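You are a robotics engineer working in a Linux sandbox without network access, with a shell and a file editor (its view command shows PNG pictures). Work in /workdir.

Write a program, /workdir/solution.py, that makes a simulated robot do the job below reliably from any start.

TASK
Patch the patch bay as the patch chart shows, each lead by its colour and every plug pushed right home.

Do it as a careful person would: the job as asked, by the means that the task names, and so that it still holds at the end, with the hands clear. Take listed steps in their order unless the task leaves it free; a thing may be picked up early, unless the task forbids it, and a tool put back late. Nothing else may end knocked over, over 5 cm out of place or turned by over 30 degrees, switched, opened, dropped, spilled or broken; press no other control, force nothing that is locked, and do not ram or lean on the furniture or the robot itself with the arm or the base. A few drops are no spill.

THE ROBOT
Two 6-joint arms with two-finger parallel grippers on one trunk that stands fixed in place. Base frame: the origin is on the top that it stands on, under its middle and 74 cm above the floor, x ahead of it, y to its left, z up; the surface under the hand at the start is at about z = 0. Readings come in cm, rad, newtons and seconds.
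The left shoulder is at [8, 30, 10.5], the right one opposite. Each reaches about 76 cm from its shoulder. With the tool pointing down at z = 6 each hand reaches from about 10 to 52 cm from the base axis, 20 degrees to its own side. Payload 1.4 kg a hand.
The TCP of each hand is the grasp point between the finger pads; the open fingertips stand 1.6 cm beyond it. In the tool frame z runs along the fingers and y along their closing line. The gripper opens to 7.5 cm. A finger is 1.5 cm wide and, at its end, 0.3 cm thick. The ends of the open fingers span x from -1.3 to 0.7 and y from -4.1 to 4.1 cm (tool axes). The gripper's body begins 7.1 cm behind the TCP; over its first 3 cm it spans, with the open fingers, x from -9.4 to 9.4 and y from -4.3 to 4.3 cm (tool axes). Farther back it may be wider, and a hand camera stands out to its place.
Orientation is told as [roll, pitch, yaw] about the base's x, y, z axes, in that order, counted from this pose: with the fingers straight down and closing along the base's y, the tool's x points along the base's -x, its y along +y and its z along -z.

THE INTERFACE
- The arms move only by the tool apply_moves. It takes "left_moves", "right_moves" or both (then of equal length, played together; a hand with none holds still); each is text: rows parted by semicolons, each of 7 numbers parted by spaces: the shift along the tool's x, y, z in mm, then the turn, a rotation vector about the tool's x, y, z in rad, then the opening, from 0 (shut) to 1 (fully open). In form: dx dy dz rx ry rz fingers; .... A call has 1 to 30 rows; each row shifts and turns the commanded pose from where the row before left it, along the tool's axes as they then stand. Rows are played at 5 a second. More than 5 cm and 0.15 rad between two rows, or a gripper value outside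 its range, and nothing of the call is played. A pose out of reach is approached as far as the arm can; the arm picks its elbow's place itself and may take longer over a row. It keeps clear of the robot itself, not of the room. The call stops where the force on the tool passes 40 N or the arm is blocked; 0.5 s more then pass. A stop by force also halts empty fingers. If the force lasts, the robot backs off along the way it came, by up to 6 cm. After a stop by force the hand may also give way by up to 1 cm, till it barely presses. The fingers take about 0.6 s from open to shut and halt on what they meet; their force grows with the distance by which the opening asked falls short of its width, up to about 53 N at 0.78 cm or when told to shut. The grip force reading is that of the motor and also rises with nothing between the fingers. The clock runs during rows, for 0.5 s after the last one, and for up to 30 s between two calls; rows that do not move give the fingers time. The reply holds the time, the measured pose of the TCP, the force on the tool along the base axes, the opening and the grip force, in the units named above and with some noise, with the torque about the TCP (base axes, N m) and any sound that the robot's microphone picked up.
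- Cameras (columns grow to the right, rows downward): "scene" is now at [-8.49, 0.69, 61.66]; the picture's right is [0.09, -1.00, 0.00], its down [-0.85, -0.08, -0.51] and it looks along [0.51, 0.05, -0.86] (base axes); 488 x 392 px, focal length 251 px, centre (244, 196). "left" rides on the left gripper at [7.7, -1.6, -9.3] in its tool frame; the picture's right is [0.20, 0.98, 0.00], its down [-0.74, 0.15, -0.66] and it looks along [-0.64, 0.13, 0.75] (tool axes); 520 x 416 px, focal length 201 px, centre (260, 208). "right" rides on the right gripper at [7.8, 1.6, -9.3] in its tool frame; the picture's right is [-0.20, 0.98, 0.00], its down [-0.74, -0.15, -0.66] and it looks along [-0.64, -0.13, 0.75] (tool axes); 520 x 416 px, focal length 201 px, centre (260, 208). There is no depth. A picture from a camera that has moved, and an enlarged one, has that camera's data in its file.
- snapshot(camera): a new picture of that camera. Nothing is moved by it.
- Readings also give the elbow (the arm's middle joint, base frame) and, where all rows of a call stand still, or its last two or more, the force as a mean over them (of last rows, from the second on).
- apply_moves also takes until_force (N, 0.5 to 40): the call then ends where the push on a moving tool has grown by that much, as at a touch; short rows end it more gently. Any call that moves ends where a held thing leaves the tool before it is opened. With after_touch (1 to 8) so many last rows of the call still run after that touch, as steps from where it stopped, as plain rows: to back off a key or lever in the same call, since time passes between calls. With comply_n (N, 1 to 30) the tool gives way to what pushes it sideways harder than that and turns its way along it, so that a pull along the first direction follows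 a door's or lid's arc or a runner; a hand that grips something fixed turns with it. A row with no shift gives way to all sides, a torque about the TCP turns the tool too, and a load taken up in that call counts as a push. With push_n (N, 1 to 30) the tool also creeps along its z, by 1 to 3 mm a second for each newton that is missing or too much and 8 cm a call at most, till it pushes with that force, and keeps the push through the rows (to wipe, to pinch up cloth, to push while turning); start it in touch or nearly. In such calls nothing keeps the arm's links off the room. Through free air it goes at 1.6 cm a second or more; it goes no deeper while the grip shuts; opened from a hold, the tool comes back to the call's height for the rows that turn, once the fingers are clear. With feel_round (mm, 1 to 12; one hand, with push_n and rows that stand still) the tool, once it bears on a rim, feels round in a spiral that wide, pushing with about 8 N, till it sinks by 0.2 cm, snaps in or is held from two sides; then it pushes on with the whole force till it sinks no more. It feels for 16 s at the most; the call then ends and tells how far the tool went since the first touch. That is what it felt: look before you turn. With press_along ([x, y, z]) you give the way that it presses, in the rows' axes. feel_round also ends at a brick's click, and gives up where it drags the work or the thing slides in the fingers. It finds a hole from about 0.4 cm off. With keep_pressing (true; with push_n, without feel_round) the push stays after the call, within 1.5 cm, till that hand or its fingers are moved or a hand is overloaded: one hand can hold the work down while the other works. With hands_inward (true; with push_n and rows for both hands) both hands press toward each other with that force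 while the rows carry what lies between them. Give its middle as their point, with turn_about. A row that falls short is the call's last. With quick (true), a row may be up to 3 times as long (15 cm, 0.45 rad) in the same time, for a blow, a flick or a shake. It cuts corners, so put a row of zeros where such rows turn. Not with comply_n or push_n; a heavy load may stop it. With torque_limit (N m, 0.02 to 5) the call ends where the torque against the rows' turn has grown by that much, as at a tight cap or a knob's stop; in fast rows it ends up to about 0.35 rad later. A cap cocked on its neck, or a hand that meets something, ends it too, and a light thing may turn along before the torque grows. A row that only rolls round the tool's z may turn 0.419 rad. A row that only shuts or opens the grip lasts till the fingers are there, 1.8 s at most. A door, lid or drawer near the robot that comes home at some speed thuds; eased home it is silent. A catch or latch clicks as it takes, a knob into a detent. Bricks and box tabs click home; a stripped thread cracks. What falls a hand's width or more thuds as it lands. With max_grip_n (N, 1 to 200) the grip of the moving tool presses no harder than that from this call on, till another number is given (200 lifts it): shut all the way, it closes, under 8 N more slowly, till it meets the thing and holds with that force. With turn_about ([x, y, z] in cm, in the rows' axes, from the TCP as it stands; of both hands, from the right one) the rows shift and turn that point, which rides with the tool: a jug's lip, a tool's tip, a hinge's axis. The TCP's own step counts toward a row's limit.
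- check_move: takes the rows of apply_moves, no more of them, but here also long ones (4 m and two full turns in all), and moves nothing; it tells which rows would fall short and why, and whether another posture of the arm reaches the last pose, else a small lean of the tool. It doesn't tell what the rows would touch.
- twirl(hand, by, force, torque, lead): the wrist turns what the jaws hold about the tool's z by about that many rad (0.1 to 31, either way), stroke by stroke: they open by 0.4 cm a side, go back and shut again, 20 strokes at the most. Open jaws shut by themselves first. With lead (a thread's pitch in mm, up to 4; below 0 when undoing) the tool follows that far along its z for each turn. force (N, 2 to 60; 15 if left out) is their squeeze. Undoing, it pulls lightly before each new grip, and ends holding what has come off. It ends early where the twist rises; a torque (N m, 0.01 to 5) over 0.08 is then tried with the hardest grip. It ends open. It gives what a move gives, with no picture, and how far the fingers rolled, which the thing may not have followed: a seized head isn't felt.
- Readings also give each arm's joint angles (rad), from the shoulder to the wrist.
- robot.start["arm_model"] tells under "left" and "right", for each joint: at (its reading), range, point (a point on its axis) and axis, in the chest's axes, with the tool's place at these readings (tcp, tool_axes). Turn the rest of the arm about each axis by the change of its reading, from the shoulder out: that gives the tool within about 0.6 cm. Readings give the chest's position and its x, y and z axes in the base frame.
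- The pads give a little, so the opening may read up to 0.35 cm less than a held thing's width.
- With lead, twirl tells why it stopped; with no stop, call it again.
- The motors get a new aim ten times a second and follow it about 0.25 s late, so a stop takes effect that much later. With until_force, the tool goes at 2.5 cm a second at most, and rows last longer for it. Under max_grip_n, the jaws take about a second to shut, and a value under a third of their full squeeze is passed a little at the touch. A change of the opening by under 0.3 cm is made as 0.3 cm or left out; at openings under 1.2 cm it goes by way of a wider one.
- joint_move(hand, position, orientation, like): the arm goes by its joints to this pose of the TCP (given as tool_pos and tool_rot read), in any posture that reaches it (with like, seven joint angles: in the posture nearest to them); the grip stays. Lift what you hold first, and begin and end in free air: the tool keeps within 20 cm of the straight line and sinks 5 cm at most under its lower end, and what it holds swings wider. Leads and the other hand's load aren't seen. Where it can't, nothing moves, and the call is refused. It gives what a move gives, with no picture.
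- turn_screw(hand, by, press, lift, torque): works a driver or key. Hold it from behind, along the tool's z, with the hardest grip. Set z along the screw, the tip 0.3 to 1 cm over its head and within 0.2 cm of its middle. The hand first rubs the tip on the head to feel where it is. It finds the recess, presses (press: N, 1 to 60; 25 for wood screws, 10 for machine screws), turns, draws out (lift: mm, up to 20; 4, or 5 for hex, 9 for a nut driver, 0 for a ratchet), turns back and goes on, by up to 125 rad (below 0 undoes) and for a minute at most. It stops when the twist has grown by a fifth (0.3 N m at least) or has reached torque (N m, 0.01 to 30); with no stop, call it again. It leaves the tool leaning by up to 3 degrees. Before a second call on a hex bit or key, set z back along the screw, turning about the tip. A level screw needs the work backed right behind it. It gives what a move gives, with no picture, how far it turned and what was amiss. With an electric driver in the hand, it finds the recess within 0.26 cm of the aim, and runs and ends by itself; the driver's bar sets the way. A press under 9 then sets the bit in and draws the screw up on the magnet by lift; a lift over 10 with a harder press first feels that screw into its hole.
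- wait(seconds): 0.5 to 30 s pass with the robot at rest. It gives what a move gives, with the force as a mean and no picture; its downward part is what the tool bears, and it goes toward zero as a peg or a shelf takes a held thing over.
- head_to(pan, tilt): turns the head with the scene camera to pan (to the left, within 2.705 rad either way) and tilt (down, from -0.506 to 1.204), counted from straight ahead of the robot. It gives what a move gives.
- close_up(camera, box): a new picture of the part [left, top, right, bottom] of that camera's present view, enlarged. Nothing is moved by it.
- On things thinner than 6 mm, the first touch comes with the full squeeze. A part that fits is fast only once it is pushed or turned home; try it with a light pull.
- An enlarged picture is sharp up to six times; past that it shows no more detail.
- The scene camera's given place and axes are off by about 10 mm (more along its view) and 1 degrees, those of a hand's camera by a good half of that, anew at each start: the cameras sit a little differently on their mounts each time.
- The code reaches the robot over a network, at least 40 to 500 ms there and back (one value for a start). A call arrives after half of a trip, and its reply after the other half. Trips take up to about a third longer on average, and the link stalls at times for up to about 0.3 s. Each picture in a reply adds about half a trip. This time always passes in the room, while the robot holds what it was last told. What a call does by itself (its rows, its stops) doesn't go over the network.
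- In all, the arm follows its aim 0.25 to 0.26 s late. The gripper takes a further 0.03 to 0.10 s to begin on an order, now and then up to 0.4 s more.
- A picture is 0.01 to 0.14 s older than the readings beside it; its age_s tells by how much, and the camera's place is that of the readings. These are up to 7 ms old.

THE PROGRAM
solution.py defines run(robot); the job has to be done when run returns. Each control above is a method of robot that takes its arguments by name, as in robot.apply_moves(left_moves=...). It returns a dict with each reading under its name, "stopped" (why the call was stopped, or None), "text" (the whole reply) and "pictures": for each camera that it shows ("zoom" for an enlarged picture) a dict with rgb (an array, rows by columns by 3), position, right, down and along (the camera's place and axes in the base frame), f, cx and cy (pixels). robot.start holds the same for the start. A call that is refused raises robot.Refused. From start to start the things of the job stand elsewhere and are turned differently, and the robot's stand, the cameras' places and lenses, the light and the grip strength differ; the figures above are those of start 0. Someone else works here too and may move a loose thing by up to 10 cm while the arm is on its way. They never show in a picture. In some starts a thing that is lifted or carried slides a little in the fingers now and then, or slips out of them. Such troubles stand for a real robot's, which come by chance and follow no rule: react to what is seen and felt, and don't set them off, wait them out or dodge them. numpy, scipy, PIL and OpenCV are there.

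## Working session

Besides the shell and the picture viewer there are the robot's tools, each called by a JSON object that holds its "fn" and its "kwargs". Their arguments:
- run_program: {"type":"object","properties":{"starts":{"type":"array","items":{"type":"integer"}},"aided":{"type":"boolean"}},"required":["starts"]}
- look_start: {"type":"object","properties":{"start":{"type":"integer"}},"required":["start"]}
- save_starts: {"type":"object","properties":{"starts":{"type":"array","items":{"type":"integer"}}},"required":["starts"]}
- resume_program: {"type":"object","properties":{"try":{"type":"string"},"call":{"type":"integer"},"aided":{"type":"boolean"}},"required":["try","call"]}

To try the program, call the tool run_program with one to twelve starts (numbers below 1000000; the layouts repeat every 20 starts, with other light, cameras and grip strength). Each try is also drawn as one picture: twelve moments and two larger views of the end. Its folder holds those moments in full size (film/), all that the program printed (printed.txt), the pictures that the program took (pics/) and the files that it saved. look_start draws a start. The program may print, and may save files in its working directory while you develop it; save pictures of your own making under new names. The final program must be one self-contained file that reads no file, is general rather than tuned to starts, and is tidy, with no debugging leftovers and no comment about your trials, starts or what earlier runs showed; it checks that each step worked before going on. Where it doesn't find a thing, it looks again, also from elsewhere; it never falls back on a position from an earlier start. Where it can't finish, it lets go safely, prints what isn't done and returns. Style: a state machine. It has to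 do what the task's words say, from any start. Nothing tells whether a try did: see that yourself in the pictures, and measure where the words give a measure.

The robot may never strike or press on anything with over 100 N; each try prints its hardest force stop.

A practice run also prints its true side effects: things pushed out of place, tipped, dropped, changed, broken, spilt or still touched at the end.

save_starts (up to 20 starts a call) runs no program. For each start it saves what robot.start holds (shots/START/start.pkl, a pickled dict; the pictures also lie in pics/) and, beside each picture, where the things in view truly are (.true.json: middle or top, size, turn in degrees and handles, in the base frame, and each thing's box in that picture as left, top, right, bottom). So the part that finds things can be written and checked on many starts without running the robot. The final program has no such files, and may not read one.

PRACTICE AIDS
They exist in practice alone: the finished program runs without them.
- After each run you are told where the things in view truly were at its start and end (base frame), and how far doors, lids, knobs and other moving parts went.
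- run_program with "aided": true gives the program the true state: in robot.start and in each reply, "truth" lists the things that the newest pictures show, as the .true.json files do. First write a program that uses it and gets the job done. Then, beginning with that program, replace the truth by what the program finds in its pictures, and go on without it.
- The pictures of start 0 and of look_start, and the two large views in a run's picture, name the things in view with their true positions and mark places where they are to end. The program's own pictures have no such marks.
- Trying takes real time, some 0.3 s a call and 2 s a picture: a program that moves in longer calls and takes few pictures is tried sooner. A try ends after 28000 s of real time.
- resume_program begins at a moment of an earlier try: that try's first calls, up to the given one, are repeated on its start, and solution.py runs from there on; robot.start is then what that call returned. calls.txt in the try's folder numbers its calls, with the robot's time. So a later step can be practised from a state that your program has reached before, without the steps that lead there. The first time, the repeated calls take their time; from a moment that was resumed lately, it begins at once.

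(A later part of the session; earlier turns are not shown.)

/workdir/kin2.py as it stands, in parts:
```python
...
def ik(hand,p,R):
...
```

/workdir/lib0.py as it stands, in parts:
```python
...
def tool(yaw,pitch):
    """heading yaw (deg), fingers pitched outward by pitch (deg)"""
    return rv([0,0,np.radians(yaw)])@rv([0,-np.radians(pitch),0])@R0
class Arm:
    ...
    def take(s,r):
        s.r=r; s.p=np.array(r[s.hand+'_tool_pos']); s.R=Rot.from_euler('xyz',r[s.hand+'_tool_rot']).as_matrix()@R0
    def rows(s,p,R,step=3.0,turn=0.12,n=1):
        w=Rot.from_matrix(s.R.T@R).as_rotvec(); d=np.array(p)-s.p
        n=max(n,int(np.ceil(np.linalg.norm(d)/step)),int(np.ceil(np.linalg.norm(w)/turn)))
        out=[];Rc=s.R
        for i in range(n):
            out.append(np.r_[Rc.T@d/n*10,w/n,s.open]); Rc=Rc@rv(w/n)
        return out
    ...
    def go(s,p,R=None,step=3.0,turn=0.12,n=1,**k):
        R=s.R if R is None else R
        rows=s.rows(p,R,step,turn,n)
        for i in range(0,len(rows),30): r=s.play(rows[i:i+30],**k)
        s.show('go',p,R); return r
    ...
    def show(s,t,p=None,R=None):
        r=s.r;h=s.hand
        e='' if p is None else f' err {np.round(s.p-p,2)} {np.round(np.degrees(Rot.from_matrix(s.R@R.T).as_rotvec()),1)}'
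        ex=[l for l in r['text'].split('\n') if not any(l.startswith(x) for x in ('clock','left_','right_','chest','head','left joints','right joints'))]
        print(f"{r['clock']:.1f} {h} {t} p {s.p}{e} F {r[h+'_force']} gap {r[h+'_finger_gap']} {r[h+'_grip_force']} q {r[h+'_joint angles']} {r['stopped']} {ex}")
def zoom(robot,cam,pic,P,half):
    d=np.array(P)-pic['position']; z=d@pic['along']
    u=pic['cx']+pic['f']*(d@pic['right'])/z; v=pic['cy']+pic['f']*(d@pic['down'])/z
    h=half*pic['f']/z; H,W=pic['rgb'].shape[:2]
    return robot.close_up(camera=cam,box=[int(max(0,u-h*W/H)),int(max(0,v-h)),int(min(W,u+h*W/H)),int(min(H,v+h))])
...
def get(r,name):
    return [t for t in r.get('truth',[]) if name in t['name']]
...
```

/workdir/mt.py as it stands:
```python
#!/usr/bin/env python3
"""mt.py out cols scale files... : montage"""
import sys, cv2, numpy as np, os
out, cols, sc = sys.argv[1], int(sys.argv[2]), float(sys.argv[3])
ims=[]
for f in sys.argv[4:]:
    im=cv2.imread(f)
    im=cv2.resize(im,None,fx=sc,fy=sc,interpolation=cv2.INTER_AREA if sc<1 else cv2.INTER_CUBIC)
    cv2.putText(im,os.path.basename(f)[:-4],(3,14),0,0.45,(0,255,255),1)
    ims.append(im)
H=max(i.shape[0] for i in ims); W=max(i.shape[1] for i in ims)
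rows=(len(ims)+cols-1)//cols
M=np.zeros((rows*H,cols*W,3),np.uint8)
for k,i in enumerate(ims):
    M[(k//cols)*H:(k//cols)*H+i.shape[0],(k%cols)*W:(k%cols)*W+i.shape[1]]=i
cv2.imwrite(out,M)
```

```bash
cd /workdir; grep -v "{" runs/009_start0/printed.txt | cut -c1-260 | head -50; ./mt.py v/a.png 4 0.95 $(ls runs/009_start0/pics/*.png | tail -n +4 | head -20)
```

```text
1.6 right go p [ 26.53 -27.01  10.74] err [ 0.11 -0.04  0.04] [0.3 0.2 0. ] F [6.1, -1.8, 2.9] gap 3.01 0.1 q [0.096, -0.077, 0.0, 1.97, 1.251, 1.567, 0.218] None []
2.7 right go p [ 26.51 -26.99   5.53] err [ 0.09 -0.02  0.33] [ 0.2 -0.5  0. ] F [0.2, -0.3, 2.5] gap 3.01 0.0 q [0.098, -0.052, 0.0, 2.157, 1.028, 1.567, 0.22] None []
4.0 right go p [ 26.33 -26.99   2.68] err [-0.09 -0.02 -0.02] [ 0.1 -0.3  0.1] F [0.7, -1.2, 2.5] gap 3.01 0.1 q [0.099, -0.016, 0.0, 2.241, 0.909, 1.569, 0.22] None []
5.8 right go p [ 26.45 -26.99   1.65] err [ 0.03 -0.02  0.95] [-0.  -0.1 -0.2] F [1.1, 0.0, 0.8] gap 3.01 0.1 q [0.099, 0.01, 0.0, 2.26, 0.869, 1.571, 0.225] stopped in row 6 (right hand): the force on the tool changed by as much as was asked; the commanded po
7.2 right grip p [ 26.36 -27.03   1.66] F [0.6, -0.7, 0.0] gap 0.49 52.7 q [0.101, 0.01, 0.0, 2.26, 0.873, 1.576, 0.227] None []
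8.8 right go p [ 26.24 -26.99  10.23] err [-0.18 -0.02 -0.47] [-0.4  1.4 -0.2] F [-0.7, -1.3, -3.0] gap 0.49 53.1 q [0.103, -0.065, 0.0, 1.983, 1.25, 1.576, 0.227] None []
12.5 right go p [22.94 -2.61 14.15] err [-0.06 -0.61  0.15] [-1.3 -0.6 -0.7] F [-2.4, -6.5, -4.9] gap 0.49 52.8 q [0.977, 0.003, 0.0, 1.761, 1.021, 1.356, -0.546] None []
plug in A [-3.12985134  0.37564412  1.09413076]
15.7 left go p [25.93 16.19 22.07] err [-0.07  0.19  0.07] [0.  0.4 0.6] F [0.9, 2.5, 1.0] gap 3.36 0.1 q [0.361, -0.787, 0.0, 2.222, 0.724, 1.141, -0.265] None []
17.9 left go p [22.94  5.09 17.93] err [ 0.32 -0.11  0.36] [-0.5 -1.3  0.3] F [0.6, -0.4, 2.9] gap 3.36 0.1 q [0.435, -0.346, 0.0, 2.901, -1.269, 0.438, 0.225] None []
18.8 left go p [22.62  5.14 17.42] err [ 0.   -0.06 -0.15] [ 0.1  0.  -0. ] F [2.3, -0.4, 0.7] gap 3.36 0.0 q [0.438, -0.346, 0.0, 2.911, -1.257, 0.436, 0.229] None []
20.3 left go p [21.95  2.35 16.46] err [-0.64  0.24 -0.45] [ 0.4  1.2 -0.7] F [-2.1, 4.2, -0.1] gap 3.36 0.4 q [0.578, -0.272, 0.0, 2.894, -1.246, 0.562, 0.176] None []
21.5 left go p [22.75  1.79 15.17] err [ 0.14 -0.1   0.25] [ 0.1  0.3 -0.5] F [0.2, 2.2, 3.3] gap 3.36 0.0 q [0.581, -0.134, 0.0, 2.894, -1.395, 0.571, 0.169] None []
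22.4 left go p [22.75  1.72 15.12] err [ 0.14 -0.17  0.2 ] [-0.1 -0.6 -0.1] F [1.5, 0.1, 1.7] gap 3.36 0.0 q [0.586, -0.134, 0.0, 2.897, -1.398, 0.581, 0.152] None []
24.2 left grip p [22.56  1.8  15.01] F [-0.1, 1.3, 3.7] gap 1.26 53.2 q [0.588, -0.134, 0.0, 2.906, -1.41, 0.578, 0.154] None []
25.9 right grip p [23.22 -2.54 14.23] F [0.5, -0.7, 0.7] gap 2.59 0.2 q [0.977, 0.003, 0.0, 1.759, 1.016, 1.367, -0.565] None []
27.1 right go p [22.97 -7.03 18.04] err [-0.15  0.67 -0.47] [ 0.7  0.8 -0.2] F [0.7, 2.4, -1.4] gap 2.59 0.1 q [0.876, -0.113, 0.0, 1.716, 1.197, 1.312, -0.654] None []
30.1 right go p [ 29.78 -25.01  22.17] err [-0.22 -0.01  0.17] [0.3 0.6 0.8] F [-0.8, 0.6, -2.0] gap 2.59 0.0 q [0.208, -0.506, 0.0, 1.913, 1.045, 1.578, 0.019] None []
plug in B [0.62226824 0.14561706 0.93342269]
33.7 left go p [37.27 -5.66 14.72] err [ 0.2   0.29 -0.08] [-0.2 -0.1  0.1] F [-7.0, 9.1, 0.1] gap 1.26 53.3 q [0.857, 0.482, 0.0, 1.176, 0.958, 1.606, 0.066] None []
34.5 left go p [37.09 -5.91 12.96] err [0.02 0.04 0.16] [0.  0.3 0.1] F [3.6, -2.8, 3.3] gap 1.26 52.9 q [0.864, 0.483, 0.0, 1.244, 0.894, 1.607, 0.07] None []
35.5 left go p [36.75 -6.01 10.9 ] err [-0.01 -0.05 -0.66] [ 0.5  0.7 -0.1] F [5.7, -6.8, 2.3] gap 1.26 53.2 q [0.871, 0.482, 0.0, 1.325, 0.827, 1.611, 0.073] None []
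36.6 left go p [36.72 -6.01 11.  ] err [-0.1   0.05 -0.6 ] [0.7 0.4 0. ] F [0.0, 0.9, 1.1] gap 1.24 53.0 q [0.874, 0.48, 0.0, 1.323, 0.827, 1.618, 0.077] None []
37.6 left go p [36.76 -6.08 11.52] err [-0.03 -0.02 -0.08] [ 0.1 -0.1  0.1] F [-3.1, 5.6, 0.2] gap 1.26 52.6 q [0.874, 0.473, 0.0, 1.318, 0.831, 1.62, 0.079] None []
56.9 left push p [36.65 -6.32 10.54] F [0.1, -0.1, 11.0] gap 1.24 52.8 q [0.892, 0.429, 0.0, 1.438, 0.7, 1.656, 0.082] None ['the left tool went since the first touch: [-0.1, -0.08, -0.02]']
58.3 left grip p [36.67 -6.52  8.79] F [1.0, -0.8, 3.4] gap 2.25 0.1 q [0.892, 0.456, 0.0, 1.463, 0.667, 1.649, 0.086] None []
59.8 left go p [36.11 -5.79 17.  ] err [ 0.23  0.01 -1.48] [ 0.6  0.8 -0. ] F [-3.9, 6.4, -4.9] gap 2.25 0.0 q [0.888, 0.454, 0.0, 1.131, 1.016, 1.644, 0.084] None []
62.6 left go p [30.17 24.59 22.32] err [ 0.17 -0.41  0.32] [-0.8 -0.4  0.3] F [2.6, -3.7, 4.0] gap 2.25 0.0 q [0.232, -0.504, 0.0, 1.915, 1.025, 1.602, 0.054] None []
108.00641679763794
```

View /workdir/v/a.png

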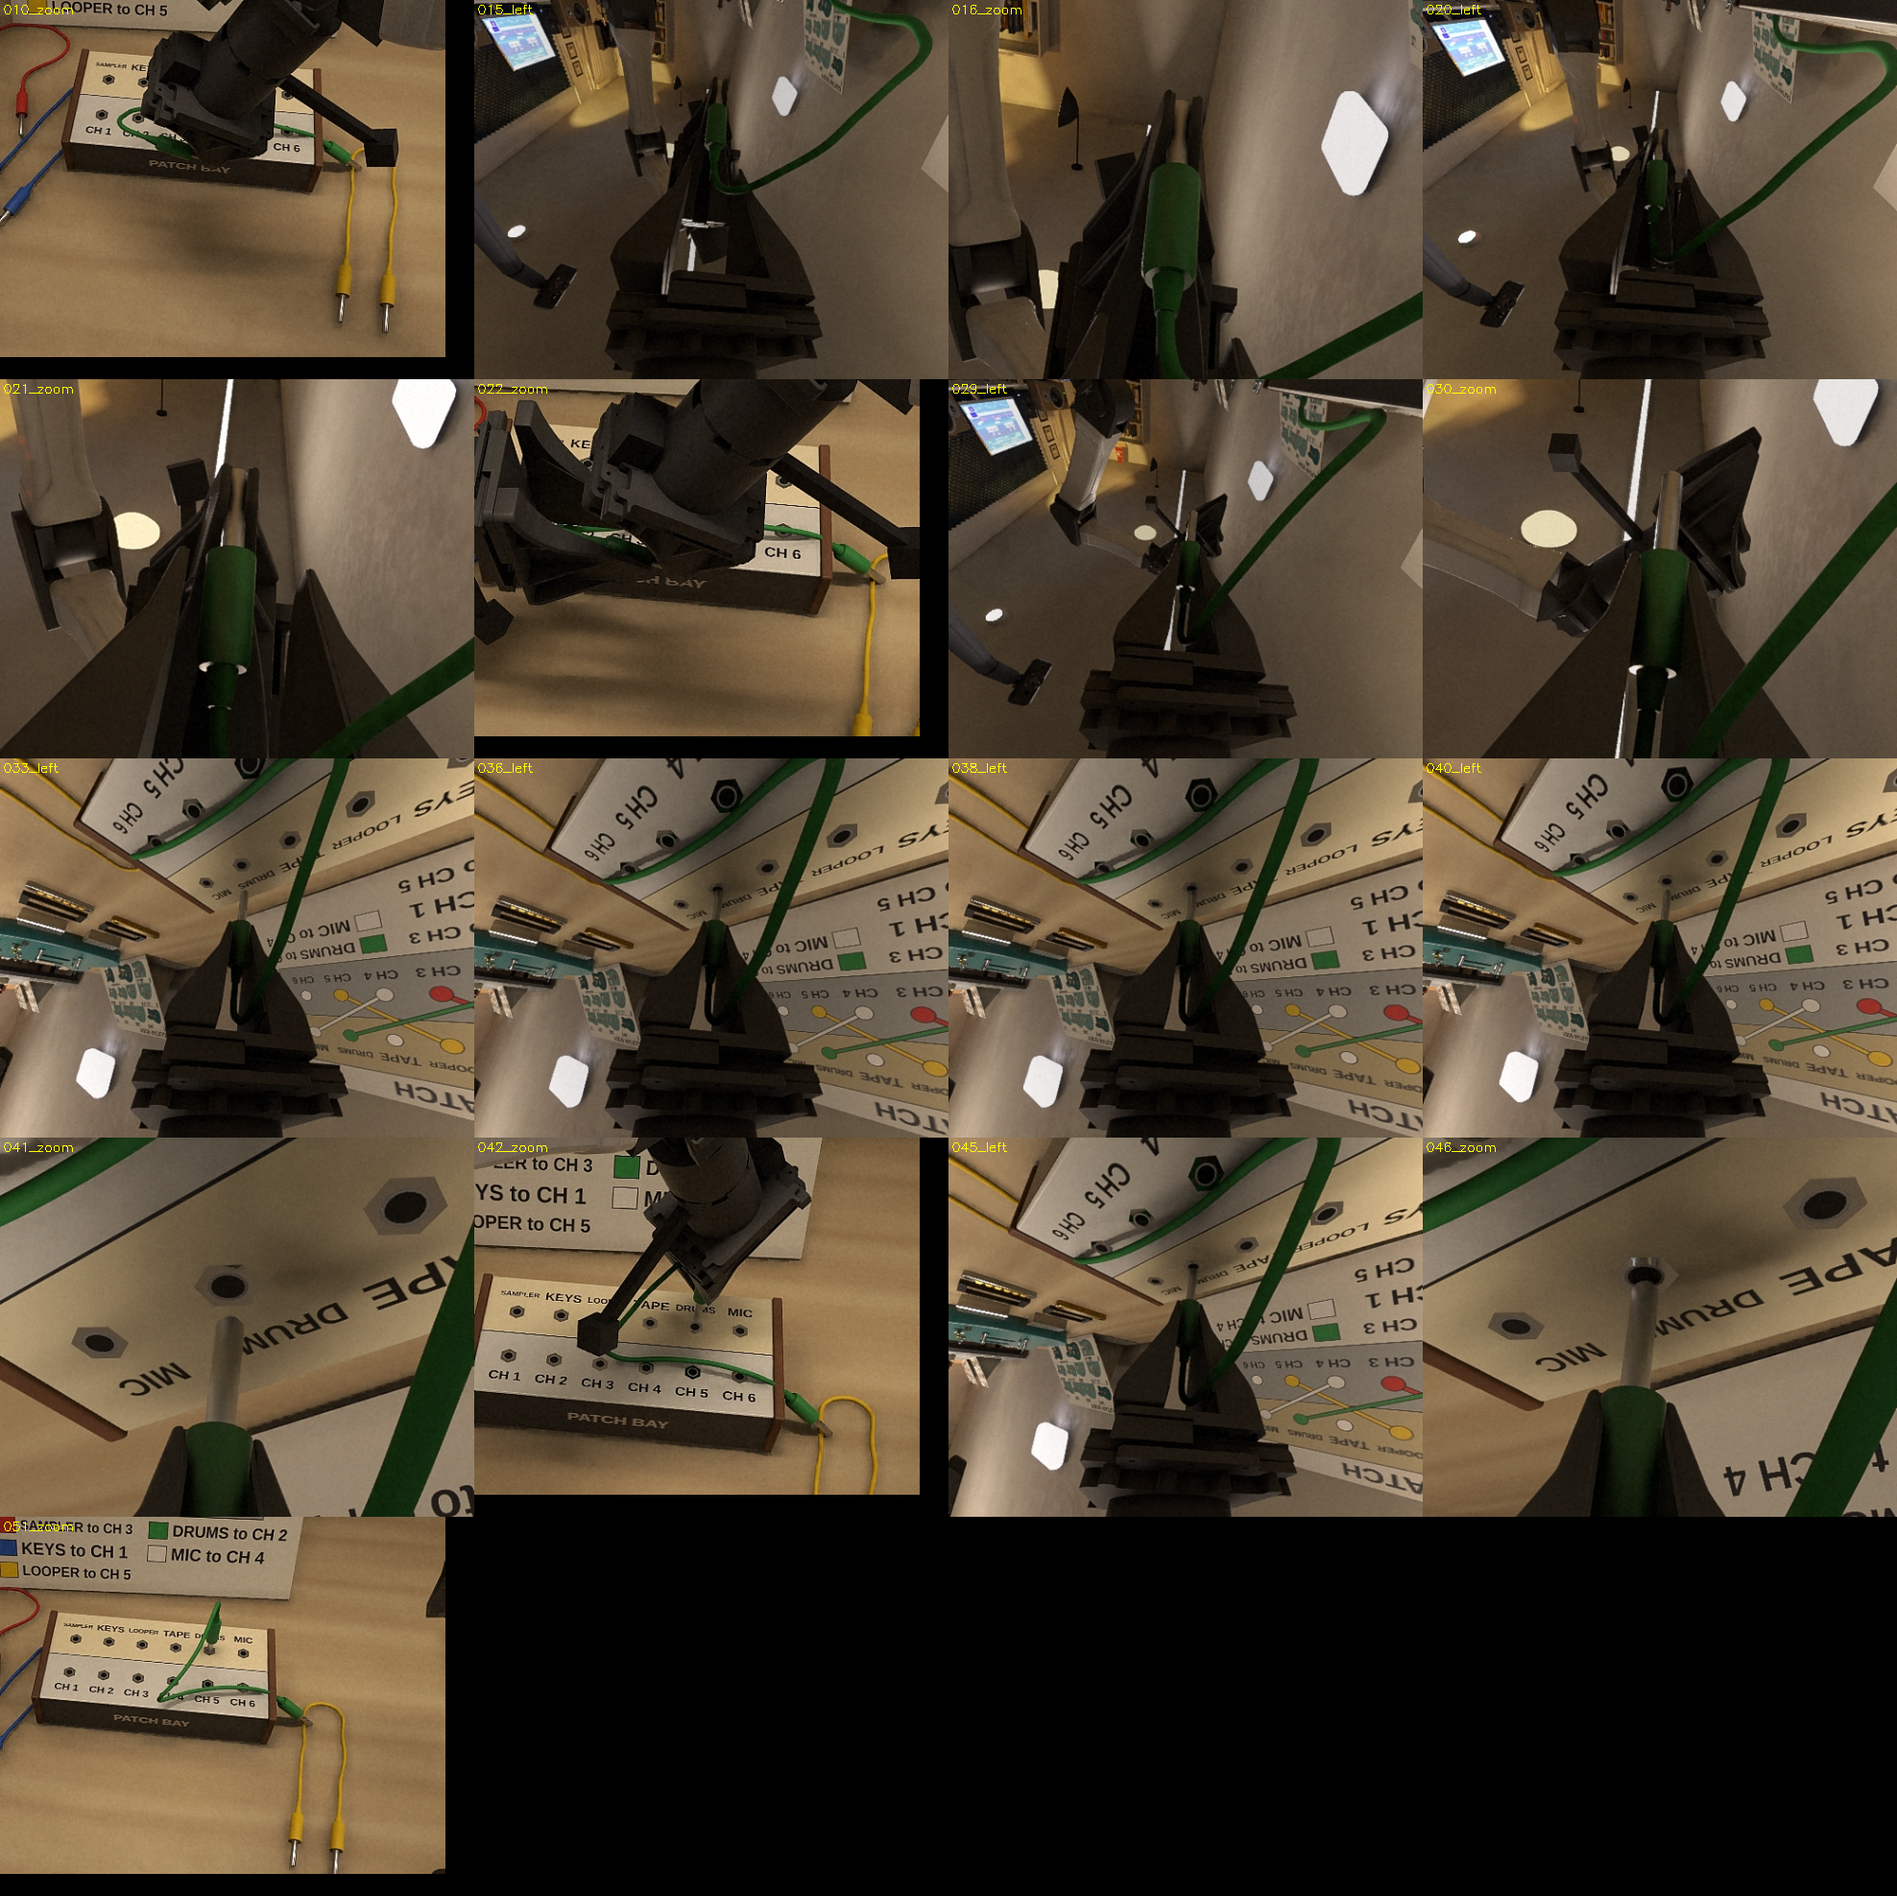

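```bash
cd /workdir; python3 - <<'E'
from kin2 import *
from lib0 import tool
np.set_printoptions(precision=2,suppress=True)
for p,b in [((26,30,30),60),((24,30,28),60),((26,30,34),70),((22,28,26),50),((28,30,38),80)]:
    print(p,b,ik('left',np.array(p,float),tool(0,b)))
E
cat > t.py <<'E'
import json
def both(robot,L,Rr,pl,Rl,pr,RR):
    a=L.rows(pl,Rl,4.5,0.14); b=Rr.rows(pr,RR,4.5,0.14); n=max(len(a),len(b))
    a=L.rows(pl,Rl,4.5,0.14,n); b=Rr.rows(pr,RR,4.5,0.14,n)
    f=lambda rows:';'.join(' '.join(f'{x:.4f}' for x in r) for r in rows)
    r=robot.apply_moves(left_moves=f(a),right_moves=f(b)); L.take(r); Rr.take(r); L.show('both',pl,Rl); Rr.show('both',pr,RR)
def run(robot):
    t0=time.time(); T={}
    def keep(r):
        for t in r.get('truth',[]): T[t['name']+str(t['centre'])]=t
        return r
    L=Arm(robot,'left'); Rr=Arm(robot,'right')
    both(robot,L,Rr,[30,30,20],tool(0,25),[30,-30,20],tool(0,25))
    both(robot,L,Rr,[26,30,32],tool(0,65),[26,-30,32],tool(0,65))
    robot.head_to(pan=0,tilt=0.95)
    sc=keep(robot.snapshot(camera='scene'))['pictures']['scene']
    keep(zoom(robot,'scene',sc,[30,28,0],21))
    keep(zoom(robot,'scene',sc,[29,-19,0],20))
    keep(zoom(robot,'scene',sc,[36,0,5],15))
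    keep(zoom(robot,'scene',sc,[55,0,16],19))
    L.go([28,8,18],tool(-40,20))
    keep(robot.snapshot(camera='left'))
    json.dump(list(T.values()),open('truth.json','w'))
    print('REAL',t0,time.time()-t0)
E
cat lib0.py t.py > solution.py
```

```text
(26, 30, 30) 60 (array([-0.  , -0.81,  1.88,  1.03,  1.57, -0.  ]), np.float64(0.5061276970813244))
(24, 30, 28) 60 (array([-0.  , -0.92,  1.97,  1.04,  1.57, -0.  ]), np.float64(0.4972201671696008))
(26, 30, 34) 70 (array([-0.  , -0.86,  1.84,  0.94,  1.57, -0.  ]), np.float64(0.5940093297085025))
(22, 28, 26) 50 (array([ 0.32, -0.85,  1.92,  1.22,  1.81,  0.21]), np.float64(0.3140563468682944))
(28, 30, 38) 80 (array([-0.  , -0.85,  1.83,  0.77,  1.57, -0.  ]), np.float64(0.6826641251615762))
```

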